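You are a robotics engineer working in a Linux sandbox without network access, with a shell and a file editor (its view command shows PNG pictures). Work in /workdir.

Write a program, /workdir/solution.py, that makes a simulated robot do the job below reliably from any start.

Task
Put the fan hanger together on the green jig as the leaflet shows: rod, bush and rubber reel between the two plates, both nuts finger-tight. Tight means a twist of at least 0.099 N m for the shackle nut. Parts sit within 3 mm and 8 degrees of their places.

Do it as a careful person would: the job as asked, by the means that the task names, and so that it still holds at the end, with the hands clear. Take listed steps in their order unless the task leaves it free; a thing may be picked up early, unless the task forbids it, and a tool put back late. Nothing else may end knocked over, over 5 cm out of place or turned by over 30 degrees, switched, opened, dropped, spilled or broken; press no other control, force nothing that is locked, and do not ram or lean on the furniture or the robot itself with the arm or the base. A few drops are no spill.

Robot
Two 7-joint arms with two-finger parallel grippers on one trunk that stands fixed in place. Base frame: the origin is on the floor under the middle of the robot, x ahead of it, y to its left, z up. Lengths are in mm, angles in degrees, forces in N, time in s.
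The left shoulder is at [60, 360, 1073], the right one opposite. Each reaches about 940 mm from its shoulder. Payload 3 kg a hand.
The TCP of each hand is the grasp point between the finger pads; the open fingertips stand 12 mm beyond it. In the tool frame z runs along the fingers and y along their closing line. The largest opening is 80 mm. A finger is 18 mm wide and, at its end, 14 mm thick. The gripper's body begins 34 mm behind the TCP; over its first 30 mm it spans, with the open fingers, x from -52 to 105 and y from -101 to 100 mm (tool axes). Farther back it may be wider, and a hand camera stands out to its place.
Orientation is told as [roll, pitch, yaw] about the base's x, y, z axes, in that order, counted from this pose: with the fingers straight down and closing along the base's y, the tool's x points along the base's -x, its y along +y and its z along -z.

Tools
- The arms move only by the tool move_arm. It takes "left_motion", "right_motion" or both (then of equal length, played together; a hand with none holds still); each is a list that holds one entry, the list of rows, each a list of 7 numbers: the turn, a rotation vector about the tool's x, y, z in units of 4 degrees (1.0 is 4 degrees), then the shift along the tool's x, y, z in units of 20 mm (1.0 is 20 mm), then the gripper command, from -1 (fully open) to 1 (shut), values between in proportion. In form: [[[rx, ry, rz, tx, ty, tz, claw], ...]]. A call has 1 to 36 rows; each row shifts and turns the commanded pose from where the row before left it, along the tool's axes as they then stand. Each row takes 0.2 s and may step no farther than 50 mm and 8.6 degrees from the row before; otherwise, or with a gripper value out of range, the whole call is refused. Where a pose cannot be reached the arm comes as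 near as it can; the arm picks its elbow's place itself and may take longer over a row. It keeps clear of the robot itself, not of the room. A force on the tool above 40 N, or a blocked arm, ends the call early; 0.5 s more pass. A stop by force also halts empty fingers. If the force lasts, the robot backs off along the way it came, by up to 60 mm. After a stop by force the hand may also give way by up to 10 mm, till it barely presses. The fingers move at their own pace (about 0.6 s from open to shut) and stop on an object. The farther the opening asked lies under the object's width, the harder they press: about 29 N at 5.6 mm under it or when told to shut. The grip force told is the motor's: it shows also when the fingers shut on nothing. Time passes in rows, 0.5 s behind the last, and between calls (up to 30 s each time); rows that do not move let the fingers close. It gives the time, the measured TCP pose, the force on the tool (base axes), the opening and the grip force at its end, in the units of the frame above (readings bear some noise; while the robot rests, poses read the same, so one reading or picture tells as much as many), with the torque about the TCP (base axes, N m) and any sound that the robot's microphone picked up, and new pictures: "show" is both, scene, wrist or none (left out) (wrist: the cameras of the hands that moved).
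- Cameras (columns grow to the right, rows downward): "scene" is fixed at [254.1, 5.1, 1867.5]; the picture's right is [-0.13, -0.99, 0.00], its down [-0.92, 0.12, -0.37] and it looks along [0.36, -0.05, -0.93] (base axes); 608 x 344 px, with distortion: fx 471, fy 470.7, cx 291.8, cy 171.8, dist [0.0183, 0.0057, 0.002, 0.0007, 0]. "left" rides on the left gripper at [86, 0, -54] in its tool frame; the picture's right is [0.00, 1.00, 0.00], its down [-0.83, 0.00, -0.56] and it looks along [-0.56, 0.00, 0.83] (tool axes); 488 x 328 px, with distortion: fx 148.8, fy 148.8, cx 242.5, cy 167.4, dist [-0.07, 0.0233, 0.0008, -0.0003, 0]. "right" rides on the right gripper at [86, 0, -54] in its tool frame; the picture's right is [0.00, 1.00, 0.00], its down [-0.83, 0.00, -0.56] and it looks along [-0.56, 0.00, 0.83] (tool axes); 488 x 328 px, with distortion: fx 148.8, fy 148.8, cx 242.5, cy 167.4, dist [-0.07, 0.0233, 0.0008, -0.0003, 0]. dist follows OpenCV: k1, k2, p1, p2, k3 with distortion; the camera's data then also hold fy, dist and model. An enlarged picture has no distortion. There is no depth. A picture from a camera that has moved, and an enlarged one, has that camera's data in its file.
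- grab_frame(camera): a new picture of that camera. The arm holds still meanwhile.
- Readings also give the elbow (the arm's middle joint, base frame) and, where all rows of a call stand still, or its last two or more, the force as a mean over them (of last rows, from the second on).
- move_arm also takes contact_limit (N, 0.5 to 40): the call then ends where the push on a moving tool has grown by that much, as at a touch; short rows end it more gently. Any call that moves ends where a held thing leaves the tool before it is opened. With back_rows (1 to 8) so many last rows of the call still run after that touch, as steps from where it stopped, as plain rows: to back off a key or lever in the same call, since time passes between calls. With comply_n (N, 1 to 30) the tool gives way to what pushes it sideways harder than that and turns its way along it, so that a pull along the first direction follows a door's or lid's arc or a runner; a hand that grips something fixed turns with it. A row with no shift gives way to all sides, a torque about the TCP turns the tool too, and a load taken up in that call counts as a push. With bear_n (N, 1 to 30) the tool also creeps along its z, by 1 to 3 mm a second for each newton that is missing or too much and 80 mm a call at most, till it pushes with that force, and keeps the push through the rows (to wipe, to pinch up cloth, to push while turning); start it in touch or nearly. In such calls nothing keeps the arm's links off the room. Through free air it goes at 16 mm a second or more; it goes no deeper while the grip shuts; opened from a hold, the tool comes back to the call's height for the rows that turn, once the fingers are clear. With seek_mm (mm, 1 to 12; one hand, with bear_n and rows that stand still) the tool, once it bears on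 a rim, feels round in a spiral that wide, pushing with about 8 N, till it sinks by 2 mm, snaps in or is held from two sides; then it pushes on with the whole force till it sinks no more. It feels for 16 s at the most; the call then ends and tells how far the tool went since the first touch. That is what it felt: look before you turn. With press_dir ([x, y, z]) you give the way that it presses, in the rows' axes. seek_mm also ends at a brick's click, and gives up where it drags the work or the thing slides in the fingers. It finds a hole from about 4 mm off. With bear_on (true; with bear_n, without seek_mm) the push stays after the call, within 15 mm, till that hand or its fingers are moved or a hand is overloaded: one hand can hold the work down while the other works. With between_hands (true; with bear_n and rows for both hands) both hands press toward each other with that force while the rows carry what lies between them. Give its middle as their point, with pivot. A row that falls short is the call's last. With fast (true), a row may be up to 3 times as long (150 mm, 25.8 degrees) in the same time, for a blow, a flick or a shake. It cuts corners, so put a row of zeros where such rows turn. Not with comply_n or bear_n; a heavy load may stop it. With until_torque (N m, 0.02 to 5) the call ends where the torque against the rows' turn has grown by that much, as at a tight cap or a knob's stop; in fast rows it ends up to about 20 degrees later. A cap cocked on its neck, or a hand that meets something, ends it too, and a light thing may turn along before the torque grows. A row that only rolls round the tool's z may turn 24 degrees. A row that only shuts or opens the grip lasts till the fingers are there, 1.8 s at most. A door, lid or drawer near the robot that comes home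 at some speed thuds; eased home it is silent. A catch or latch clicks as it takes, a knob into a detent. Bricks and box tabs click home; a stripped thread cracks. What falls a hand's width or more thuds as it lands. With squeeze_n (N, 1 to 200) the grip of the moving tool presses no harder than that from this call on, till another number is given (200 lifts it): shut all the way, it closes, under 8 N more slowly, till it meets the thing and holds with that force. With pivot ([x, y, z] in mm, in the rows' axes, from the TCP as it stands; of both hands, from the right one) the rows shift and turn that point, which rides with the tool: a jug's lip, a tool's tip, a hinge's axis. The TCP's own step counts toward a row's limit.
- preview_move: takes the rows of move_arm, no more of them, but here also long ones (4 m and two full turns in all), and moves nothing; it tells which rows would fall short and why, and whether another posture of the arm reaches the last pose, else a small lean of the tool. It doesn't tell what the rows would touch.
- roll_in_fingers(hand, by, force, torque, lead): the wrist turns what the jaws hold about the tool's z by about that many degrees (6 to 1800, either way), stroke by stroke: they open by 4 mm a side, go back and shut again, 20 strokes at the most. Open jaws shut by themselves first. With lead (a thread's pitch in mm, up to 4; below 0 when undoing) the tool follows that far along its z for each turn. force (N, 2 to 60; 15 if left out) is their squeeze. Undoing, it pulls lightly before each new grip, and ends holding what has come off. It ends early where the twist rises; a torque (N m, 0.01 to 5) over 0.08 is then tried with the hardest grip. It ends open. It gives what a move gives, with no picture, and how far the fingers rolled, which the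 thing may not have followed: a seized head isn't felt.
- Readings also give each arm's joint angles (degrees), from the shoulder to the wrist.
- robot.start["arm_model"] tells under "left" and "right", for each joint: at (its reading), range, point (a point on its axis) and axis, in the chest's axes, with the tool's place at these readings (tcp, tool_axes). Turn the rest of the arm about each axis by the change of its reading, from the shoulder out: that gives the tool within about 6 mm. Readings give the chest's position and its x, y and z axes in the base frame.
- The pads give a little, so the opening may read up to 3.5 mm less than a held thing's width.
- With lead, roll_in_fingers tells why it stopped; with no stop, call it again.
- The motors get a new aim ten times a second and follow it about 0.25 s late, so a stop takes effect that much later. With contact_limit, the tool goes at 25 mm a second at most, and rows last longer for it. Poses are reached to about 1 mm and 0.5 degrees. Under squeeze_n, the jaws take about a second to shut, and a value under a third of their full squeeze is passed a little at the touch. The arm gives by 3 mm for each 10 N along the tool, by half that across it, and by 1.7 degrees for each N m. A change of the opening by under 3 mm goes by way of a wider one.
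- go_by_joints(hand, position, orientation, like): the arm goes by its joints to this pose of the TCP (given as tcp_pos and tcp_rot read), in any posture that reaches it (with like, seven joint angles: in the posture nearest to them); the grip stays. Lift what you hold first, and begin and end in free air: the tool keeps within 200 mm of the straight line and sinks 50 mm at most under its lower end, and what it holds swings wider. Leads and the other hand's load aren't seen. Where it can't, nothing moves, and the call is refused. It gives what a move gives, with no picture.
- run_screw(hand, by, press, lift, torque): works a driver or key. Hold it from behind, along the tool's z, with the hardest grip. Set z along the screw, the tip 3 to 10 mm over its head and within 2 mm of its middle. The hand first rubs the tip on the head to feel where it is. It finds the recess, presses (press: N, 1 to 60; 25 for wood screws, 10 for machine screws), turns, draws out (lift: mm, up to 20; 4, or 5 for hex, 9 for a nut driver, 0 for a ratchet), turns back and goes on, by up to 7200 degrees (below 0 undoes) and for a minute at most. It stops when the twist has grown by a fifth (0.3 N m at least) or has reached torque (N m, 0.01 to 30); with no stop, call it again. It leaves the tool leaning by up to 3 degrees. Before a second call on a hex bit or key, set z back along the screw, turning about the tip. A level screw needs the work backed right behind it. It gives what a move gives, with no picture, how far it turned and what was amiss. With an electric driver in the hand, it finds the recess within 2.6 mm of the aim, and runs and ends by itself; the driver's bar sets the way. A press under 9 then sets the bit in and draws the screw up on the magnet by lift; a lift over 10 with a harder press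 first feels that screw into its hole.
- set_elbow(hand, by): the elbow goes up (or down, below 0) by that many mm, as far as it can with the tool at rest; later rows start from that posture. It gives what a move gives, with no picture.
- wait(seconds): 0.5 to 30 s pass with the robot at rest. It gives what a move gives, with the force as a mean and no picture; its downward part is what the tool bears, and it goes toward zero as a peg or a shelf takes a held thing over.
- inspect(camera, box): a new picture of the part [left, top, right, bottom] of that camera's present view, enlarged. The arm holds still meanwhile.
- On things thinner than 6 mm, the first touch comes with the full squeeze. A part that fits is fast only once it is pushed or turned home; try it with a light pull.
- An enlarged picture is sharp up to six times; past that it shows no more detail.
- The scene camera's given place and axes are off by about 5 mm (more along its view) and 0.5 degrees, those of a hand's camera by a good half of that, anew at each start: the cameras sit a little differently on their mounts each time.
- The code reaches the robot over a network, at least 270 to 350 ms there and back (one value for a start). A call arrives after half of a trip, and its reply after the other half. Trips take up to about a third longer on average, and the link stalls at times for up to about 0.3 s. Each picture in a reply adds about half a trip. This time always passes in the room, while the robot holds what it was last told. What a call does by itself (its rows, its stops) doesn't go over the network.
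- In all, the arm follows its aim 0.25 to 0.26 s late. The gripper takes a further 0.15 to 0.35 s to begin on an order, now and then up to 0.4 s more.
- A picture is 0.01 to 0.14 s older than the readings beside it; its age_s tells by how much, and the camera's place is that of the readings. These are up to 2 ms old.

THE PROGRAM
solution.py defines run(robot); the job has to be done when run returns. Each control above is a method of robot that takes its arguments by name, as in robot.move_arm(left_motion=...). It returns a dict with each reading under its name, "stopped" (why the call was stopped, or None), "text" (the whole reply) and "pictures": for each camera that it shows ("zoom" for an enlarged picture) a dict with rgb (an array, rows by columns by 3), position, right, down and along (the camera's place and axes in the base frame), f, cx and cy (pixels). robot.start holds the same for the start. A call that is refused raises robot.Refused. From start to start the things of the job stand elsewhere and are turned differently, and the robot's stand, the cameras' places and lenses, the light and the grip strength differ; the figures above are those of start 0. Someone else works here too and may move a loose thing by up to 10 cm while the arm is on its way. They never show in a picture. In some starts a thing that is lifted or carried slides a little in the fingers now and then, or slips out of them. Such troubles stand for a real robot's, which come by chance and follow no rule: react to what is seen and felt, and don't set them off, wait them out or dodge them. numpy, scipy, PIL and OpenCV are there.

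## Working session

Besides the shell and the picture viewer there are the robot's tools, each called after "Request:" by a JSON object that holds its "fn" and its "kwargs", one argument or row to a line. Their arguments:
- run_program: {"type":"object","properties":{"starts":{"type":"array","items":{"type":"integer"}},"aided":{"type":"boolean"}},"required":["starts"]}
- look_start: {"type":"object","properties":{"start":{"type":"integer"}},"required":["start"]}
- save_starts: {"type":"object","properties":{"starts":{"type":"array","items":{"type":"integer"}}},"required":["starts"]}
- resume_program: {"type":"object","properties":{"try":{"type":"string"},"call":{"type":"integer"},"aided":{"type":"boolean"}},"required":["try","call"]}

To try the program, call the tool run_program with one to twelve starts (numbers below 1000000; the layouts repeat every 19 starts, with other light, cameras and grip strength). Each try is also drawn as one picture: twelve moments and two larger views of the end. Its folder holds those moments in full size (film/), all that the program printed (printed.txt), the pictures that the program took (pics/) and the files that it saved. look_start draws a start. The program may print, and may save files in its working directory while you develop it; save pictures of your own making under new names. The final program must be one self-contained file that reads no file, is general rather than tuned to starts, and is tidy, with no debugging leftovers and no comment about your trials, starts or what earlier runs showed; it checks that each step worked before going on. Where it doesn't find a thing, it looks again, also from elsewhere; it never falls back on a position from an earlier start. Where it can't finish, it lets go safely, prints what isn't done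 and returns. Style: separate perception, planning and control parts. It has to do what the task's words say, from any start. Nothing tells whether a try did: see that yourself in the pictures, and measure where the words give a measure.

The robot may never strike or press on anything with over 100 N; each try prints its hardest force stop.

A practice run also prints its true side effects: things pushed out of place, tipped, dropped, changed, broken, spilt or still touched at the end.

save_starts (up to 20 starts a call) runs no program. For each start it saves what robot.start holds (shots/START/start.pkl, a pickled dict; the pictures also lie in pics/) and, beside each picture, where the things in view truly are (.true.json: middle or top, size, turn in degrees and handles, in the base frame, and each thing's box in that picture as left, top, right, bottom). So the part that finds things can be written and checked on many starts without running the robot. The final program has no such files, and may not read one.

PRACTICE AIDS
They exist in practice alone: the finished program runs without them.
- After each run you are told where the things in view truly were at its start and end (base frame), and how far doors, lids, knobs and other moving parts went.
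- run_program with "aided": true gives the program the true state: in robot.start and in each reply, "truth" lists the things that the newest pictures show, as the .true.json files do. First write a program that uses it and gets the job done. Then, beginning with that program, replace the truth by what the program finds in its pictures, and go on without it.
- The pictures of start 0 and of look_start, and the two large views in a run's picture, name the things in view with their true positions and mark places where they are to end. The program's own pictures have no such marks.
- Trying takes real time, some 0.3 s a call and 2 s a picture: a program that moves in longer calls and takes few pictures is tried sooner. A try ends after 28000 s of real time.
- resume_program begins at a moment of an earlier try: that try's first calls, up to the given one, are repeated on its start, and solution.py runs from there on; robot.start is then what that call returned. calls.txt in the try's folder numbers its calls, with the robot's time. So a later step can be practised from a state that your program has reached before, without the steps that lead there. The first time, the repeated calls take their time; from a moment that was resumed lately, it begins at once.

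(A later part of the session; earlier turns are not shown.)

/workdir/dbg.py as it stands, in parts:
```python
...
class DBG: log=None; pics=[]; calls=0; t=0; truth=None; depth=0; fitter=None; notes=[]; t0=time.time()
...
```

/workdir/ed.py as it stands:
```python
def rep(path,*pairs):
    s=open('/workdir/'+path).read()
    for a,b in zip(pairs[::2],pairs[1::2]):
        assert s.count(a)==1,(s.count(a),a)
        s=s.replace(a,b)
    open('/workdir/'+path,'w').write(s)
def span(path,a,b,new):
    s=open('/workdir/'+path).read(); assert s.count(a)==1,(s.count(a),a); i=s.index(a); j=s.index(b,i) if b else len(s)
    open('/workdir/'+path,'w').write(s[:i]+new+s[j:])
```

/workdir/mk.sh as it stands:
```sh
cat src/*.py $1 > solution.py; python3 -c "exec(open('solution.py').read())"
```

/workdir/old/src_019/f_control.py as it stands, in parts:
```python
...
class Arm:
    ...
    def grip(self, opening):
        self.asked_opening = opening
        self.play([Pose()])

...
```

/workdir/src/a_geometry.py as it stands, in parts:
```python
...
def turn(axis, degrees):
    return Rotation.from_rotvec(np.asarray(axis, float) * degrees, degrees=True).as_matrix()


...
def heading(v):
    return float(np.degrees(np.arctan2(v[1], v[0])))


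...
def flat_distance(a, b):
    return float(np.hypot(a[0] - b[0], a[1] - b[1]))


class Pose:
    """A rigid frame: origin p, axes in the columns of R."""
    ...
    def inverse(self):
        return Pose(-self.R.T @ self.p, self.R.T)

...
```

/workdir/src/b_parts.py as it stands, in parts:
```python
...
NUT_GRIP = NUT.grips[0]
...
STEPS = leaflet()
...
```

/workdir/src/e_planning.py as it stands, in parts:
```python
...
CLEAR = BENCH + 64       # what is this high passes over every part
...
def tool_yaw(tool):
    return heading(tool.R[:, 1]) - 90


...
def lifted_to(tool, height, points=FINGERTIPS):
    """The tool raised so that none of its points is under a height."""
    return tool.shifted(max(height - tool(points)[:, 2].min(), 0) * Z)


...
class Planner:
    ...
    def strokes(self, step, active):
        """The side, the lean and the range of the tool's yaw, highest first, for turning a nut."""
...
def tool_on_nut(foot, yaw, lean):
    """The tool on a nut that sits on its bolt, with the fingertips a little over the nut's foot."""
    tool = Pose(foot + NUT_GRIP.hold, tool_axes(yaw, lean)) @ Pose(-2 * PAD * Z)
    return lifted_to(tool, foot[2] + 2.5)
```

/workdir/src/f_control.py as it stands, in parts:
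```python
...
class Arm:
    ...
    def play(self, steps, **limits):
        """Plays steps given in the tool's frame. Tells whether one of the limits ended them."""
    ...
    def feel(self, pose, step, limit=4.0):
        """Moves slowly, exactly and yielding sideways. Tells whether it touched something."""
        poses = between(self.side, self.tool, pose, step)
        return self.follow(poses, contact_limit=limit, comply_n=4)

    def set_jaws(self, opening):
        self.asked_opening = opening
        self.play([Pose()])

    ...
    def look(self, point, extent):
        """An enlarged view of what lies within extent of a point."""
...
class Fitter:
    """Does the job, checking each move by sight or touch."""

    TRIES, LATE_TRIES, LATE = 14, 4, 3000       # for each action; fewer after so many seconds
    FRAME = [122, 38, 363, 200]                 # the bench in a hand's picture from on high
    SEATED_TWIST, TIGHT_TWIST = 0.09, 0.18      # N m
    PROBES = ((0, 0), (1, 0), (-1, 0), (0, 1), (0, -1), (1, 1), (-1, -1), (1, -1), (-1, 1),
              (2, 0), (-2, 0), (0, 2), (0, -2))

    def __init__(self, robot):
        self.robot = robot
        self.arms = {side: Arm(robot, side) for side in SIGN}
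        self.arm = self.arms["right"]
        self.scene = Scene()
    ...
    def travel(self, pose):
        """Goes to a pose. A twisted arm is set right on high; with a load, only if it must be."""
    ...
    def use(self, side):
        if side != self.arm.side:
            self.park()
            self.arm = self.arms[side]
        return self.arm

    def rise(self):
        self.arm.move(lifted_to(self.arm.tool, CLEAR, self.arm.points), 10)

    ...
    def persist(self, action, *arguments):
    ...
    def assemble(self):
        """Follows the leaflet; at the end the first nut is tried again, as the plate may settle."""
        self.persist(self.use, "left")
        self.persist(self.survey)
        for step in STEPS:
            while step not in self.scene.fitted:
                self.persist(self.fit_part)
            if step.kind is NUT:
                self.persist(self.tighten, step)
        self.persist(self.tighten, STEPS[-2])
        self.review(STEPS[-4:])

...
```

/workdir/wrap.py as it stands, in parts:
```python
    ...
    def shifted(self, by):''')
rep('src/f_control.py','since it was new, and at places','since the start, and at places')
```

```bash
cd /workdir && cat meas.py && cat dbg.py && cat ev.sh && ls runs | tail
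```

```text
# ---------------- practice only: measures the twist that each nut bears after the job
_asm=Fitter.assemble
def assemble(s):
    _asm(s)
    for step in STEPS[-2:]:
        side,lean,hi,lo=s.planner.strokes(step,s.arm.side); arm=s.use(side); sc=s.scene
        nut=sc.jig[side]@sc.fitted[step]; yaw=hi-(hi-heading(nut.R[:,0]))%60; grip=tool_on_nut(nut.p,yaw,lean)
        arm.asked_opening=NUT_GRIP.opening; s.travel(lifted_to(grip,CLEAR)); arm.feel(grip,4,8.)
        def tq():
            return np.mean([s.robot.wait(seconds=.5)[side+'_ft_torque'][2] for _ in range(8)])
        def ang():
            arm.look(nut.p,14); t=DBG.truth; t=t['things'] if isinstance(t,dict) else t
            return min((x for x in t if x['name'].endswith('nut')),key=lambda x:flat_distance(x['centre'],nut.p))['yaw']
        z=tq(); out=[ang()]; arm.set_jaws(0.)
        for k in range(10):
            row=grip.inverse()@Pose(nut.p,turn(Z,-.6))@Pose(-nut.p)@grip
            arm.play([row]); out.append((round(float(tq()-z),2),ang()))
            if abs(out[-1][0])>.3: break
        print(step.name,lean,out); arm.set_jaws(NUT_GRIP.opening); s.rise()
Fitter.assemble=assemble


# ---------------- development wrapper (not part of the final program)
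import pickle,time,traceback,functools
np.set_printoptions(precision=2,suppress=True,linewidth=200)
def S(p): return f"{p.p}{Rotation.from_matrix(p.R).as_euler('xyz',degrees=True).round(1)}".replace('  ',' ')
def ST(p): return f"{p.p.round(1)} yaw {tool_yaw(p):.0f} lean {np.degrees(np.arcsin(p.R[2,0])):.0f}"
class DBG: log=None; pics=[]; calls=0; t=0; truth=None; depth=0; fitter=None; notes=[]; t0=time.time()
def L(*a):
    a=[" ".join(" ".join(map(str,a)).split(" ")).replace("[ ","[")]; a=[__import__("re").sub(r"(?<=\S) +"," ",a[0])]
    if DBG.log is None: DBG.log=open('log.txt','w')
    print(f'[{DBG.calls} {DBG.t:.0f}s p{len(DBG.pics)-1}]',*a,file=DBG.log,flush=True)
def TR(name,near=None):
    t=DBG.truth; t=(t['things'] if isinstance(t,dict) else t) or []
    t=[x for x in t if x['name'].endswith(name)]
    if near is not None and t: t=[min(t,key=lambda x:np.linalg.norm(x['centre']-near))]; return f"truth-est {(t[0]['centre']-near).round(1)} yaw {t[0]['yaw']} tilt {t[0]['tilt']}"
    return [(x['centre'],x['yaw'],x['tilt']) for x in t] or ''
class Spy:
    def __init__(s,r): s._r=r; s.start=r.start; s.Refused=r.Refused
    def __getattr__(s,n):
        f=getattr(s._r,n)
        def g(**k):
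            try: o=f(**k)
            except Exception as e: L('REFUSED',n,e); raise
            DBG.calls+=1; DBG.t=o.get('time_s',DBG.t)
            if n in('inspect','grab_frame'):
                a=DBG.fitter.arms[k['camera']]; z=dict(list(o['pictures'].values())[0]); DBG.truth=o.get('truth')
                z['rgb']=cv2.imencode('.jpg',np.asarray(z['rgb'],np.uint8),[cv2.IMWRITE_JPEG_QUALITY,98,cv2.IMWRITE_JPEG_SAMPLING_FACTOR,cv2.IMWRITE_JPEG_SAMPLING_FACTOR_444])[1]
                DBG.pics.append(dict(z,tag=n,hand=a.side,tcp=(a.tool.p,a.tool.R),opening=float(a.read('opening')),corr=(a.correction.p,a.correction.R),truth=DBG.truth,marks=[],state={s:(j.p,j.R) for s,j in DBG.fitter.scene.jig.items()},fitted={s.name:(j.p,j.R) for s,j in DBG.fitter.scene.fitted.items()}))
            if n=='move_arm':
                h='left' if 'left_motion' in k else 'right'
                if (o['stopped'] and 'as much as was asked' not in o['stopped']) or 'until_torque' in k: L('    mv',len(k[h+'_motion'][0]),o[h+'_tcp_pos'],o[h+'_tcp_rot'],'F',o[h+'_force'],o[h+'_ft_torque'],'o',o[h+'_opening'],(o['stopped'] or '').split('; the comm')[0].replace('the force on the tool changed by as much as was asked','TOUCH'))
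                ex=[l for l in o['text'].split('\n') if l and not l.startswith(('left','right','chest','time_s','stopped','hardest','stops so'))]
                if ex: L('    TEXT',ex); DBG.notes.append(f'{DBG.calls}:{ex[0][:60]}')
            return o
        return g
def mark(kind,*poses):
    for p in poses:
        if p is not None: DBG.pics[-1]['marks'].append((kind.name,p.p,p.R))
def hook(owner,name,before=None,after=None):
    f=owner[name] if isinstance(owner,dict) else getattr(owner,name)
    @functools.wraps(f)
    def g(*a,**k):
        if before: before(*a,**k)
        t=time.process_time(); r=f(*a,**k); DBG.dt=time.process_time()-t
        if after: after(r,*a,**k)
        return r
    owner.__setitem__(name,g) if isinstance(owner,dict) else setattr(owner,name,g)
G=globals()
def _loc(r,views,part,*a):
    mark(part.kind,part.pose,r)
    L('  locate',part.kind.name,*( (S(r),'moved',r.p-part.pose.p,match(views[-1],part.kind.shape,r),TR(part.kind.name,Part(part.kind,r).middle)) if r else ('NONE',S(part.pose),TR(part.kind.name))))
hook(G,'locate',after=_loc)
def _held(r,view,kind,tool,held,*a):
    mark(kind,tool@held,r and tool@r)
    if not r: return L('  held NONE',TR(kind.name,Part(kind,tool@held).middle))
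    A=turn(Z,tool_yaw(tool)).T@tool.R
    L('  held',kind.name,'d',A@(r(kind.mouth)-held(kind.mouth)),A@turn_vector(r.R@held.R.T),match(view,kind.shape,tool@r),TR(kind.name,Part(kind,tool@r).middle))
hook(G,'locate_held',after=_held)
hook(G,'calibrate',after=lambda r,views,*a:L('calibrate',S(r[0]),S(r[1]),[match(v,JIG,r[1])[0].round(2).item() for v in views]))
hook(Scene,'add_parts',after=lambda r,s,*a:L(f'parts {DBG.dt:.0f}s',*[f'\n      {p.kind.name} {S(p.pose)}' for p in s.loose]))
def _sf(r,s,side,view,step,pose,fr,blockers=()):
    J=s.jig[side]; mark(step.kind,J@pose,r and J@r)
    L('  fitted',step.name,*((S(r),'d',r.p-pose.p,match(view,step.kind.shape,J@r,blockers=[*blockers,*s.bodies(side,step)]),TR(step.kind.name,Part(step.kind,J@r).middle)) if r else ('NONE',TR(step.kind.name))))
hook(Scene,'see_fitted',after=_sf)
hook(Scene,'refit_jig',after=lambda r,s,side,*a:L('  jig',S(s.jig[side])))
hook(Planner,'transfer',after=lambda r,s,part,*a:L(f' plan {DBG.dt:.1f}s',part.kind.name,*((r.side,'direct' if r.direct else f'relay {r.targets[0].p}',f'cost {r.cost:.0f}',ST(r.tool),'' if r.grip in part.kind.grips else (r.grip.hold,r.grip.swing,r.grip.slide)) if r else ('NONE',))))
hook(Planner,'strokes',after=lambda r,*a:L(' strokes',r))
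hook(Fitter,'hover',after=lambda r,s,*a:L(' hover',ST(s.arm.tool),'o',s.arm.read('opening')))
hook(Arm,'feel',after=lambda r,s,t,*a:L('    feel',ST(s.tool),'err',(s.tool.p-t.p).round(1),'F',s.read('force'),'TOUCH' if r else ''))
def _g0(s,o): DBG.p=s.tool.p
hook(Arm,'set_jaws',before=_g0,after=lambda r,s,o:L('    grip',o,s.read('opening'),s.read('finger_force'),'jump',s.tool.p-DBG.p,'F',s.read('force')))
hook(Arm,'expect',before=lambda s,p:np.linalg.norm(s.tool.p-p.p)+angle_between(s.tool.R[:,1],p.R[:,1])>4 and L('  SHORT',s.side,ST(s.tool),'want',ST(p),spare_reach(s.side,p),wrist_roll(s.side,p),s.read('joint angles')))
Fitter.TRIES=9
hook(Arm,'let_go',before=lambda s:L('  let go, mouth',s.load.pose(s.kind.mouth)))
hook(Fitter,'fit_part',before=lambda s:L('STEP',s.scene.next_step.name))
hook(Fitter,'tighten',before=lambda s,step,*a:L('TIGHTEN',step.name))
hook(Fitter,'survey',before=lambda s:L('SURVEY'))
hook(Fitter,'look_for',before=lambda s,k,p,*a:L('LOOK FOR',k.name,*[x.round() for x in p]))
hook(G,'changed_spots',after=lambda r,*a:L('  changes',*[x[:2].round() for x in r]))
def _rec(r,views,kind,spot,*a):
    mark(kind,r and r.pose); DBG.pics[-1]['rec']=(views[0].idx,kind.name,spot)
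    L(f'  recognize {DBG.dt:.0f}s',kind.name,spot.round(),*((S(r.pose),f'tilt {r.tilt:.0f}',[match(v,*r.body,blockers=a[1])[0].round(2).item() for v in views],TR(kind.name,r.middle)) if r else ('NONE',TR(kind.name))))
hook(G,'recognize',after=_rec)
hook(Arm,'view',after=lambda r,*a:setattr(r,'idx',len(DBG.pics)-1))
hook(Fitter,'__init__',after=lambda r,s,*a:setattr(DBG,'fitter',s))
Setback.__init__=lambda s,m:(Exception.__init__(s,m),L('SETBACK',m))[0]
_run=run
def run(robot):
    try: _run(Spy(robot))
    except Exception: L(traceback.format_exc()); print('CRASH',traceback.format_exc()[-400:])
    L('END',time.time()-DBG.t0,time.process_time())
    if DBG.notes: print(DBG.notes[:6])
    pickle.dump(DBG.pics,open('out.pkl','wb'))
hook(Arm,'untwist',before=lambda s,p:L('UNTWIST',s.side,s.read('joint angles'),s.kind and s.kind.name),after=lambda r,s,p:(L('  untwisted',s.read('joint angles'),s.tool.p,s.readings['stopped']),DBG.notes.append('untwist')))
# ev.sh run pattern nth before after [width] : log lines around an event, without routine lines
grep -v "^ \|feel.*\] $\| jig \| grip [1-9]\| mv [0-9]* .* $\|recognize.*NONE" runs/$1/log.txt | sed -E 's/  */ /g; s/^\[[0-9]+ [0-9]+s //; s/stopped in row/r/; s/ \((left|right) hand\)//; s/\.0?([], ])/\1/g; s/truth-est/d/' > /tmp/ev.txt
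n=$(grep -n "$2" /tmp/ev.txt | sed -n "$3p" | cut -d: -f1); a=$((n-$4)); [ $a -lt 1 ] && a=1; sed -n "$a,$((n+$5))p" /tmp/ev.txt | cut -c1-${6:-150}
026_start165
026_start166
026_start167
026_start168
026_start169
026_start170
026_start190
026_start191
027_start175
027_start180
```

```bash
cd /workdir && cp -r src old/src_027 && python3 - <<'E'
from ed import *
rep('src/f_control.py',
'''SEATED_TWIST, TIGHT_TWIST = 0.09, 0.18''','''SEATED_TWIST, TIGHT_TWIST = 0.09, 0.21''',
'''        """Follows the leaflet; at the end the first nut is tried again, as the plate may settle."""''',
'''        """Follows the leaflet; at the end both nuts are tried again, as the plate may settle."""''',
'''        self.persist(self.tighten, STEPS[-2])
''','''        for step in STEPS[-2:]:
            self.persist(self.tighten, step)
''')
E
cat > meas.py <<'E'

# ---------------- practice only: measures the twist that each nut bears after the job
_asm=Fitter.assemble
def assemble(s):
    _asm(s)
    for step in STEPS[-2:]:
        side,lean,hi,lo=s.planner.strokes(step,s.arm.side); arm=s.use(side); sc=s.scene
        nut=sc.jig[side]@sc.fitted[step]; yaw=hi-(hi-heading(nut.R[:,0]))%60; grip=tool_on_nut(nut.p,yaw,lean)
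        arm.asked_opening=NUT_GRIP.opening; s.travel(lifted_to(grip,CLEAR))
        row=grip.inverse()@Pose(nut.p,turn(Z,-1.5))@Pose(-nut.p)@grip
        out=[]
        for q in (0.04,0.07):
            y0=tool_yaw(arm.tool); st=arm.play([row]*12,until_torque=q); out.append(('air',q,st,round(float(y0-tool_yaw(arm.tool)),1)))
            s.travel(lifted_to(grip,CLEAR))
        arm.feel(grip,4,8.)
        def ang():
            arm.look(nut.p,14); t=DBG.truth; t=t['things'] if isinstance(t,dict) else t
            return min((x for x in t if x['name'].endswith('nut')),key=lambda x:flat_distance(x['centre'],nut.p))['yaw']
        arm.set_jaws(0.); out.append(ang())
        for q in (0.11,0.14,0.17):
            y0=tool_yaw(arm.tool); st=arm.play([row]*12,until_torque=q)
            out.append((q,st,(arm.readings['stopped'] or '')[:18],round(float(y0-tool_yaw(arm.tool)),1),ang()))
        print(step.name,lean,out); arm.set_jaws(NUT_GRIP.opening); s.rise()
Fitter.assemble=assemble
E
sh mk.sh "dbg.py meas.py"
```

```text
(no output)
```

Request:
{"fn": "run_program", "kwargs": {
  "starts": [176,181,183,186],
  "aided": true
}}

```text
start 176: the program ran to its end; ended at 841 s after 424 calls; force stops 0; side effects: none; picture: runs/028_start176/film.png
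truly, at the start (base frame, mm): white down rod middle [672.0, -53.0, 826.0], turned -77.0 degrees; shackle bolt middle [830.0, 3.0, 822.0], turned -165.0 degrees; shackle plate middle [760.0, 253.0, 817.0], turned -78.0 degrees; shackle bolt middle [795.0, 12.0, 827.0], turned -29.0 degrees; shackle plate middle [716.0, 244.0, 817.0], turned -78.0 degrees; brass reel bush middle [738.0, -103.0, 810.0], turned -32.0 degrees; rubber hanger reel middle [817.0, -206.0, 810.0], turned -97.0 degrees; shackle nut middle [730.0, 111.0, 804.0], turned 102.0 degrees; shackle nut middle [652.0, 86.0, 804.0], turned 69.0 degrees; wooden rod rest middle [672.0, -53.0, 812.0], turned -77.0 degrees; wooden parts board middle [758.0, 253.0, 808.0], turned -78.0 degrees; hanger leaflet middle [858.0, -514.0, 933.0], turned -104.0 degrees; burnt stator middle [995.0, -165.0, 919.0], turned 90.0 degrees; scorched rotor ring middle [995.0, -165.0, 865.0], turned 110.0 degrees
truly, at the end (base frame, mm): white down rod middle [790.0, -54.0, 826.0], turned 90.0 degrees; shackle bolt middle [790.0, 100.0, 830.0], turned 142.0 degrees; shackle plate middle [790.0, 74.0, 814.0], turned -89.0 degrees; shackle bolt middle [790.0, 48.0, 830.0], turned -38.0 degrees; shackle plate middle [789.0, 75.0, 838.0], turned -91.0 degrees; brass reel bush middle [790.0, 101.0, 826.0], turned 26.0 degrees; rubber hanger reel middle [790.0, 101.0, 826.0], turned -116.0 degrees; shackle nut middle [790.0, 48.0, 844.0], turned -60.0 degrees; shackle nut middle [790.0, 100.0, 844.0], turned -18.0 degrees
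Trying again: the reel is not where it was seen
outer nut 0 [('air', 0.04, False, 18.2), ('air', 0.07, False, 18.1), -17.0, (0.11, True, 'stopped in row 2 (', 0.5, -17.0), (0.14, True, 'stopped in row 2 (', 0.4, -18.0), (0.17, True, 'stopped in row 2 (', 0.6, -18.0)]
inner nut 0 [('air', 0.04, False, 17.9), ('air', 0.07, False, 18.0), -58.0, (0.11, True, 'stopped in row 2 (', 0.7, -58.0), (0.14, True, 'stopped in row 2 (', 0.4, -59.0), (0.17, True, 'stopped in row 3 (', 1.0, -60.0)]
The hanger is together and both nuts are tight.

start 181: the program ran to its end; ended at 3749 s after 2110 calls; force stops 0; side effects: none; picture: runs/028_start181/film.png
truly, at the start (base frame, mm): white down rod middle [663.0, -99.0, 826.0], turned -87.0 degrees; shackle bolt middle [599.0, 7.0, 822.0], turned -19.0 degrees; shackle plate middle [686.0, 235.0, 817.0], turned -81.0 degrees; shackle bolt middle [747.0, -44.0, 827.0], turned -40.0 degrees; shackle plate middle [642.0, 228.0, 817.0], turned -81.0 degrees; brass reel bush middle [709.0, -266.0, 810.0], turned 3.0 degrees; rubber hanger reel middle [756.0, -288.0, 810.0], turned -103.0 degrees; shackle nut middle [722.0, 143.0, 804.0], turned 62.0 degrees; shackle nut middle [675.0, 130.0, 804.0], turned 59.0 degrees; wooden parts board middle [685.0, 235.0, 808.0], turned -81.0 degrees; wooden rod rest middle [663.0, -99.0, 812.0], turned -87.0 degrees
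truly, at the end (base frame, mm): white down rod middle [740.0, -104.0, 827.0], turned 90.0 degrees; shackle bolt middle [740.0, 50.0, 830.0], turned -42.0 degrees; shackle plate middle [741.0, 24.0, 838.0], turned -89.0 degrees; shackle bolt middle [740.0, -2.0, 830.0], turned -29.0 degrees; shackle plate middle [741.0, 24.0, 814.0], turned -90.0 degrees; brass reel bush middle [740.0, 50.0, 826.0], turned 129.0 degrees; rubber hanger reel middle [741.0, 51.0, 826.0], turned 12.0 degrees; shackle nut middle [722.0, 143.0, 804.0], turned 62.0 degrees; shackle nut middle [740.0, 50.0, 844.0], turned 5.0 degrees; hanger leaflet middle [775.0, -566.0, 933.0], turned -103.0 degrees
Trying again: the outer nut does not get tight
Trying again: the outer nut does not get tight
Trying again: the outer nut does not get tight
Giving up: the outer nut does not get tight
Not done: inner nut not fitted, outer nut not tight, inner nut not tight

start 183: the program ran to its end; ended at 777 s after 404 calls; force stops 0; side effects: none; picture: runs/028_start183/film.png
truly, at the start (base frame, mm): white down rod middle [660.0, -196.0, 826.0], turned -97.0 degrees; shackle bolt middle [597.0, -158.0, 822.0], turned -148.0 degrees; shackle plate middle [749.0, 203.0, 817.0], turned -73.0 degrees; shackle bolt middle [569.0, -7.0, 822.0], turned -146.0 degrees; shackle plate middle [706.0, 189.0, 817.0], turned -73.0 degrees; brass reel bush middle [611.0, -323.0, 810.0], turned 23.0 degrees; rubber hanger reel middle [757.0, -298.0, 810.0], turned 92.0 degrees; shackle nut middle [691.0, -54.0, 804.0], turned 90.0 degrees; shackle nut middle [658.0, -29.0, 804.0], turned -144.0 degrees; wooden rod rest middle [660.0, -196.0, 812.0], turned -97.0 degrees; wooden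 parts board middle [748.0, 202.0, 808.0], turned -73.0 degrees
truly, at the end (base frame, mm): white down rod middle [740.0, -154.0, 827.0], turned 90.0 degrees; shackle bolt middle [741.0, 0.0, 830.0], turned -158.0 degrees; shackle plate middle [740.0, -26.0, 838.0], turned -91.0 degrees; shackle bolt middle [741.0, -52.0, 830.0], turned -158.0 degrees; shackle plate middle [741.0, -26.0, 815.0], turned -90.0 degrees; brass reel bush middle [741.0, 0.0, 826.0], turned 51.0 degrees; rubber hanger reel middle [741.0, 1.0, 826.0], turned 120.0 degrees; shackle nut middle [741.0, -52.0, 844.0], turned -47.0 degrees; shackle nut middle [741.0, 0.0, 844.0], turned 64.0 degrees
outer nut 0 [('air', 0.04, False, 17.9), ('air', 0.07, False, 18.1), 68.0, (0.11, True, 'stopped in row 2 (', 0.2, 67.0), (0.14, True, 'stopped in row 2 (', 0.2, 65.0), (0.17, True, 'stopped in row 2 (', 0.2, 64.0)]
inner nut 0 [('air', 0.04, False, 17.8), ('air', 0.07, False, 17.8), -45.0, (0.11, True, 'stopped in row 2 (', 0.8, -46.0), (0.14, True, 'stopped in row 2 (', 0.7, -47.0), (0.17, True, 'stopped in row 3 (', 1.3, -47.0)]
The hanger is together and both nuts are tight.

start 186: the program ran to its end; ended at 836 s after 421 calls; force stops 0; side effects: none; picture: runs/028_start186/film.png
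truly, at the start (base frame, mm): white down rod middle [558.0, -46.0, 826.0], turned -80.0 degrees; shackle bolt middle [565.0, 114.0, 822.0], turned 170.0 degrees; shackle plate middle [653.0, 249.0, 817.0], turned -94.0 degrees; shackle bolt middle [710.0, 104.0, 822.0], turned 38.0 degrees; shackle plate middle [608.0, 252.0, 817.0], turned -94.0 degrees; brass reel bush middle [629.0, -263.0, 810.0], turned 2.0 degrees; rubber hanger reel middle [696.0, -228.0, 810.0], turned -140.0 degrees; shackle nut middle [499.0, 58.0, 804.0], turned 1.0 degrees; shackle nut middle [474.0, 0.0, 804.0], turned 126.0 degrees; wooden parts board middle [652.0, 249.0, 808.0], turned -94.0 degrees; wooden rod rest middle [558.0, -46.0, 812.0], turned -80.0 degrees; burnt stator middle [845.0, -165.0, 919.0], turned 90.0 degrees; scorched rotor ring middle [845.0, -165.0, 865.0], turned 110.0 degrees; scorched rotor ring middle [845.0, -165.0, 839.0], turned 100.0 degrees; spent capacitor middle [805.0, -20.0, 827.0], turned -130.0 degrees; scorched rotor ring middle [845.0, -165.0, 813.0], turned 90.0 degrees
truly, at the end (base frame, mm): white down rod middle [640.0, -54.0, 826.0], turned -90.0 degrees; shackle bolt middle [640.0, 100.0, 830.0], turned 142.0 degrees; shackle plate middle [640.0, 74.0, 814.0], turned -89.0 degrees; shackle bolt middle [640.0, 48.0, 830.0], turned 22.0 degrees; shackle plate middle [639.0, 74.0, 838.0], turned -91.0 degrees; brass reel bush middle [640.0, 100.0, 826.0], turned 100.0 degrees; rubber hanger reel middle [639.0, 101.0, 826.0], turned 165.0 degrees; shackle nut middle [640.0, 100.0, 844.0], turned -63.0 degrees; shackle nut middle [640.0, 48.0, 844.0], turned 70.0 degrees; hanger leaflet middle [708.0, -514.0, 933.0], turned -104.0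 degrees
truly, parts that move: slate fan motor shaft turns from 0 (shut) to 360 (open) degrees: 0 at the start, 0 to 0 on the way, 0 at the end
outer nut 0 [('air', 0.04, False, 17.9), ('air', 0.07, False, 17.8), -62.0, (0.11, True, 'stopped in row 6 (', 6.7, -62.0), (0.14, True, 'stopped in row 3 (', 0.9, -62.0), (0.17, True, 'stopped in row 3 (', 0.7, -63.0)]
inner nut 0 [('air', 0.04, False, 18.0), ('air', 0.07, False, 18.1), 72.0, (0.11, True, 'stopped in row 2 (', 0.7, 72.0), (0.14, True, 'stopped in row 3 (', 1.1, 71.0), (0.17, True, 'stopped in row 3 (', 0.9, 70.0)]
The hanger is together and both nuts are tight.
['untwist']
```

```bash
cd /workdir && n=$(grep -n TIGHTEN runs/028_start181/log.txt | head -1 | cut -d: -f1) && sed -n "$n,$((n+90))p" runs/028_start181/log.txt | sed -E 's/  */ /g' | cut -c1-230; grep -c TEXT runs/028_start181/log.txt; grep TEXT runs/028_start181/log.txt | head
```

```text
[199 430s p73] TIGHTEN outer nut
[199 430s p73] strokes ('left', 0, np.float64(80.53911147712313), np.float64(-219.46088852287687))
[201 436s p74] jig [739.97 -1.7 800. ][-0. -0. -90.]
[202 436s p75] fitted outer nut [-52.3 0.28 46.77][-0.1 0. -164.4] d [-0.04 -0.04 -0.04] [0.81] truth-est [-0.2 0.4 0.7] yaw 76.0 tilt 0
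[203 438s p75] feel [740.5 50.7 861.3] yaw 45 lean 0 err [0.3 0.1 0. ] F [-0.1 0.7 0.4] 
[204 440s p75] grip 0.0 12.5 19.5 jump [0. 0. -0.4] F [0.3 0.3 0.4]
[205 443s p75] mv 13 [740.0, 50.2, 860.3] [-0.1, 0.3, 140.5] F [-0.9, -1.4, 0.9] [-0.01, 0.03, 0.04] o 12.5 
[206 445s p75] grip 26.0 25.0 0.0 jump [0. -0.1 0. ] F [0.1 0.7 0.2]
[208 449s p75] mv 14 [739.7, 50.4, 866.2] [-0.2, 0.3, 81.0] F [-0.5, -0.3, 1.1] [-0.02, -0.01, -0.01] o 25.0 
[209 449s p76] fitted outer nut [-52.2 0.1 45.51][-0.1 0.1 -69.2] d [0.1 -0.18 -0.34] [0.79] truth-est [-0. -0.5 1. ] yaw 171.0 tilt 0
[210 452s p76] feel [740. 50.4 859.8] yaw 20 lean -0 err [-0.1 -0.1 -0.2] F [0.9 -0.3 -0.4] 
[211 454s p76] grip 0.0 12.5 19.8 jump [-0.1 0.2 0.2] F [0.2 0.4 0.9]
[212 457s p76] mv 11 [739.8, 49.8, 859.1] [-0.3, -0.1, 139.9] F [-0.8, 0.4, 2.2] [0.02, 0.04, 0.02] o 12.5 
[213 459s p76] grip 26.0 25.6 0.2 jump [0.1 0.1 -1.1] F [-0.1 -0.1 -0.2]
[215 464s p76] mv 14 [740.8, 50.9, 865.5] [0.0, -0.1, 80.7] F [-0.5, 0.4, 0.3] [-0.07, 0.01, -0.01] o 25.6 
[216 464s p77] fitted outer nut [-52.13 -0.27 45.01][0.2 0. 50.4] d [0.07 -0.36 0.34] [0.77] truth-est [0.3 -0.4 0.5] yaw -70.0 tilt 0
[217 465s p77] feel [739.7 49.8 858.8] yaw 80 lean -0 err [0. -0.6 -0.7] F [0.6 -0.8 0.8] 
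[218 467s p77] grip 0.0 12.3 20.1 jump [0. 0. -0.2] F [0.5 -0.2 -0.9]
[219 471s p77] mv 14 [739.5, 50.2, 857.9] [-0.3, -0.2, 139.7] F [0.1, 0.9, 0.3] [0.01, -0.03, 0.0] o 12.3 
[220 472s p77] grip 26.0 26.7 0.0 jump [0.1 -0.1 0. ] F [0.4 -0.3 -0.1]
[222 477s p77] mv 14 [739.3, 49.8, 863.9] [0.3, 0.0, 80.4] F [0.0, -0.1, 1.0] [-0.04, 0.01, 0.0] o 26.7 
[223 477s p78] fitted outer nut [-52.06 -0. 44.01][0.2 -0.1 110.4] d [0.07 0.27 0.05] [0.75] truth-est [0. -0.3 0.5] yaw -10.0 tilt 0
[224 479s p78] feel [740.1 50.7 857.6] yaw 80 lean -0 err [0.1 0.3 -0.9] F [0. -0.4 -0.2] 
[225 480s p78] grip 0.0 12.4 20.5 jump [0. -0.3 0.4] F [-0.2 -0.7 -0.5]
[226 484s p78] mv 14 [740.3, 50.3, 856.7] [-0.2, 0.0, 139.8] F [-1.5, -1.7, 0.3] [-0.05, 0.03, 0.02] o 12.4 
[227 485s p78] grip 26.0 26.4 0.0 jump [0.3 0.7 0.3] F [-0.2 -0.4 0.1]
[229 490s p78] mv 14 [740.7, 51.4, 861.8] [-0.2, 0.0, 80.5] F [-0.5, 0.0, -1.4] [-0.01, -0.02, 0.01] o 26.4 
[230 490s p79] fitted outer nut [-52.1 -0. 43.03][0. -0.2 170.6] d [-0.04 -0. 0.06] [0.79] truth-est [0. -0.4 0.5] yaw 51.0 tilt 0
[231 493s p79] feel [739.8 50. 857.7] yaw 20 lean -0 err [-0.2 -0.4 0.2] F [-0.4 -0.1 -0.4] 
[232 494s p79] grip 0.0 12.6 19.8 jump [0. -0.2 0.3] F [0.3 0.4 0.2]
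[233 498s p79] mv 11 [740.1, 49.8, 857.3] [-0.2, -0.1, 139.7] F [0.2, 0.4, 0.3] [0.03, 0.0, 0.02] o 12.6 
[234 499s p79] grip 26.0 26.7 0.1 jump [0. 0.1 0. ] F [-0.4 0. 0.1]
[236 504s p79] mv 14 [740.0, 50.2, 863.2] [0.3, -0.1, 80.2] F [0.3, 0.8, -0.1] [0.02, 0.01, 0.01] o 26.7 
[237 504s p80] fitted outer nut [-52.07 -0.01 42.19][-0.2 0.1 -69.6] d [0.03 -0.01 0. ] [0.81] truth-est [0.1 -0.4 0.3] yaw 170.0 tilt 0
[238 506s p80] feel [740.2 50.1 855.8] yaw 80 lean 0 err [0.3 -0.3 -0.9] F [0.1 0.7 -0.4] 
[239 507s p80] grip 0.0 12.8 20.1 jump [-0.3 -0.1 0.2] F [-1.3 0.4 -0.2]
[240 511s p80] mv 14 [739.7, 50.0, 855.1] [-0.4, 0.2, 140.3] F [-0.1, 0.9, 0.9] [0.0, 0.0, 0.01] o 12.8 
[241 512s p80] grip 26.0 25.6 0.1 jump [0.9 -0.7 -0.2] F [-0.5 0.2 -0.3]
[243 517s p80] mv 14 [739.4, 50.8, 860.6] [-0.4, -0.1, 80.8] F [0.5, -0.6, -0.6] [-0.01, 0.02, 0.02] o 25.6 
[244 517s p81] fitted outer nut [-52.1 0.03 40.91][-0. 0.2 -8.9] d [-0.03 0.05 -0.24] [0.8] truth-est [0. -0.4 0.6] yaw -129.0 tilt 0
[245 520s p81] feel [740.5 49.8 855.2] yaw 21 lean 0 err [0.5 -0.6 -0.2] F [-0.5 -0.4 0.4] 
[246 522s p81] grip 0.0 12.8 19.8 jump [0.1 -0.2 0.2] F [0.1 0.3 -0.7]
[247 525s p81] mv 11 [740.3, 50.0, 854.7] [0.2, -0.3, 140.2] F [-2.1, 1.3, 0.4] [0.0, 0.07, 0.01] o 12.8 
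[248 526s p81] grip 26.0 26.6 0.1 jump [-0.5 -0.8 -0.1] F [-0.1 -1. -0.1]
[250 531s p81] mv 14 [740.2, 50.0, 861.1] [0.1, 0.0, 80.8] F [-0.4, 0.0, -0.1] [0.03, -0.04, 0.01] o 26.6 
[251 531s p82] fitted outer nut [-52.07 0.03 40.23][0.2 -0.1 111. ] d [0.04 -0. 0.16] [0.78] truth-est [0. -0.3 0.3] yaw -9.0 tilt 0
[252 534s p82] feel [740.9 49.9 854.6] yaw 20 lean 0 err [0.9 -0.5 -0.1] F [0.3 0.9 -0.5] 
[253 536s p82] grip 0.0 12.7 20.1 jump [-0.2 0.1 -0.2] F [0.5 0. 0.1]
[254 539s p82] mv 11 [739.9, 50.4, 853.5] [0.0, 0.1, 139.7] F [-1.6, 0.4, -0.4] [-0.03, -0.01, 0.01] o 12.7 
[255 540s p82] grip 26.0 25.7 0.0 jump [0. -0.1 0.1] F [1. -0.4 0.4]
[257 544s p82] mv 14 [740.8, 49.9, 860.5] [-0.2, 0.1, 80.4] F [0.1, -0.6, 0.2] [0.01, 0.01, 0.0] o 25.7 
[258 544s p83] fitted outer nut [-51.98 -0.04 39.29][-0.2 -0.2 -129.1] d [0.08 -0.07 -0.1 ] [0.72] truth-est [0.1 -0.3 0.2] yaw 111.0 tilt 0
[259 548s p83] feel [740.2 50.5 853.5] yaw 20 lean 0 err [0.3 0.2 -0.3] F [0.5 0.4 -0.1] 
[260 549s p83] grip 0.0 12.6 19.4 jump [-0.1 0. -0.1] F [0.1 0.2 0. ]
[261 551s p83] mv 11 [740.2, 50.5, 853.3] [0.1, 0.4, -29.7] F [0.2, -1.3, 0.5] [-0.04, -0.01, 0.01] o 12.6 stopped in row 4 (left hand): the torque grew by the amount asked
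[262 552s p83] grip 26.0 26.5 0.0 jump [0. -0.1 0. ] F [-0.1 -0.6 0. ]
[264 555s p83] mv 3 [740.2, 50.0, 859.3] [0.5, 0.4, 30.5] F [0.7, -0.2, -0.7] [-0.01, -0.01, 0.01] o 26.5 
[265 555s p84] fitted outer nut [-52.27 -0.13 39.39][-0. -0.2 -179.5] d [-0.29 -0.1 0.28] [0.79] truth-est [0.2 -0.6 0.1] yaw 60.0 tilt 0
[266 557s p84] feel [739.9 50.6 853.7] yaw 30 lean -0 err [0.1 0. -0.2] F [-0.2 -0.4 0.5] 
[267 558s p84] grip 0.0 12.6 20.1 jump [0. -0.1 0.2] F [-0.9 -0.1 -0.3]
[268 569s p84] mv 36 [739.8, 50.6, 854.6] [0.1, -0.2, -57.2] F [-0.2, 0.2, 0.8] [-0.04, 0.06, 0.12] o 13.3 
[269 570s p84] mv 1 [739.8, 50.7, 854.6] [0.1, -0.2, -59.6] F [0.3, -0.5, -0.4] [-0.03, 0.02, 0.08] o 13.5 
[270 571s p84] grip 26.0 26.2 0.1 jump [0. 0.1 0. ] F [0.2 0.3 0.4]
[272 574s p84] mv 6 [739.8, 51.1, 860.1] [-0.2, -0.2, 60.7] F [-0.3, 0.5, -0.1] [-0.05, 0.0, -0.01] o 26.2 
[273 574s p85] fitted outer nut [-52.15 -0.12 39.02][0.2 -0.1 102.2] d [0.13 0.02 -0.06] [0.77] truth-est [0.2 -0.4 0.5] yaw 43.0 tilt 0
[274 576s p85] feel [739.9 50.1 853.3] yaw 72 lean -0 err [0.1 -0.3 -0.2] F [0.2 -1.1 0.1] 
[275 578s p85] grip 0.0 12.7 19.5 jump [-0.1 -0.1 0.3] F [-0.3 0.1 0.4]
[276 579s p85] mv 14 [739.9, 50.1, 853.6] [-0.1, -0.1, 67.5] F [-0.7, 1.0, 0.1] [0.02, 0.03, 0.1] o 12.6 stopped in row 2 (left hand): the torque grew by the amount asked
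[277 580s p85] grip 26.0 26.0 0.0 jump [0. -0.1 -0.1] F [0.1 0.3 0.3]
[279 582s p85] mv 1 [739.6, 50.5, 859.0] [-0.2, -0.1, 67.5] F [-0.2, -0.3, 0.5] [-0.04, -0.05, -0.01] o 26.0 
[280 582s p86] fitted outer nut [-52.1 0.12 39.47][0.2 -0.1 102.2] d [0.04 0.23 0.47] [0.75] truth-est [-0.1 -0.4 0. ] yaw 42.0 tilt 0
[281 584s p86] feel [740.3 49.9 853.6] yaw 72 lean -0 err [0.2 -0.5 -0.4] F [1. -1.1 0. ] 
[282 586s p86] grip 0.0 12.7 19.7 jump [0.2 0.1 0.2] F [-0.2 -0.2 0.7]
[283 596s p86] mv 36 [740.6, 50.6, 854.0] [-0.2, -0.1, -15.4] F [0.4, 0.2, -0.2] [-0.04, 0.01, 0.13] o 14.2 
[284 597s p86] mv 1 [740.6, 50.6, 854.0] [-0.3, -0.1, -17.8] F [0.6, -0.3, -0.7] [0.0, -0.02, 0.05] o 13.9 
[285 598s p86] grip 26.0 26.3 0.1 jump [0.1 0. 0. ] F [-0.2 0.8 -0.3]
[287 600s p86] mv 3 [740.2, 50.1, 860.7] [0.0, 0.1, 42.6] F [-0.1, 0.0, 0.3] [0.06, 0.02, 0.01] o 26.3 
[288 600s p87] fitted outer nut [-51.83 0.21 39.9 ][0.1 0.3 4.9] d [0.27 0.1 0.74] [0.4] truth-est [0.8 -0.1 0.6] yaw 40.0 tilt 2
[289 602s p87] feel [740. 50.5 854.1] yaw 34 lean 0 err [-0.2 0.4 -0.3] F [0.1 -0.8 0.5] 
[290 604s p87] grip 0.0 14.1 20.2 jump [-0.1 -0.1 0.1] F [-0.9 -0.5 0.1]
[291 605s p87] mv 12 [740.0, 50.3, 853.7] [0.0, 0.0, 3.1] F [-0.3, 0.6, -0.1] [-0.09, 0.04, 0.07] o 13.2 stopped in row 3 (left hand): the torque grew by the amount asked
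[292 607s p87] grip 26.0 26.1 0.1 jump [0. -0.1 0. ] F [-0.4 0. 0.5]
[294 610s p87] mv 3 [741.1, 50.9, 860.4] [-0.2, -0.1, 63.7] F [0.2, 0.4, 0.3] [-0.03, 0.0, 0.01] o 26.1 
[295 610s p88] fitted outer nut [-51.9 0.03 39.47][-0. 0.2 -20.1] d [-0.07 -0.19 -0.32] [0.77] truth-est [0. -0.2 0. ] yaw 40.0 tilt 0
[296 612s p88] feel [740. 49.6 853.3] yaw 69 lean -0 err [0. -0.6 -0.7] F [0.4 -0.3 -0.3] 
[297 613s p88] grip 0.0 12.9 19.9 jump [-0.2 0.1 -0.2] F [-0.4 1.3 0.7]
[298 623s p88] mv 36 [740.0, 50.5, 853.8] [0.4, 0.3, -18.1] F [0.6, 3.7, 0.3] [0.04, 0.02, 0.05] o 14.4 
[299 624s p88] mv 1 [740.1, 50.5, 853.9] [0.1, 0.1, -20.6] F [0.3, 3.8, 1.3] [0.01, 0.01, 0.09] o 14.4 
[300 625s p88] grip 26.0 26.6 0.1 jump [-0.3 -1.5 -0.3] F [-0.3 -0.5 -0.9]
[302 628s p88] mv 3 [739.1, 49.7, 859.4] [0.3, 0.3, 39.8] F [0.6, -0.8, -0.1] [-0.01, 0.0, -0.01] o 26.6 
[303 628s p89] fitted outer nut NONE [([722.0, 143.0, 804.0], 62.0, 0), ([741.0, 50.0, 845.0], 38.0, 1)]
0
```

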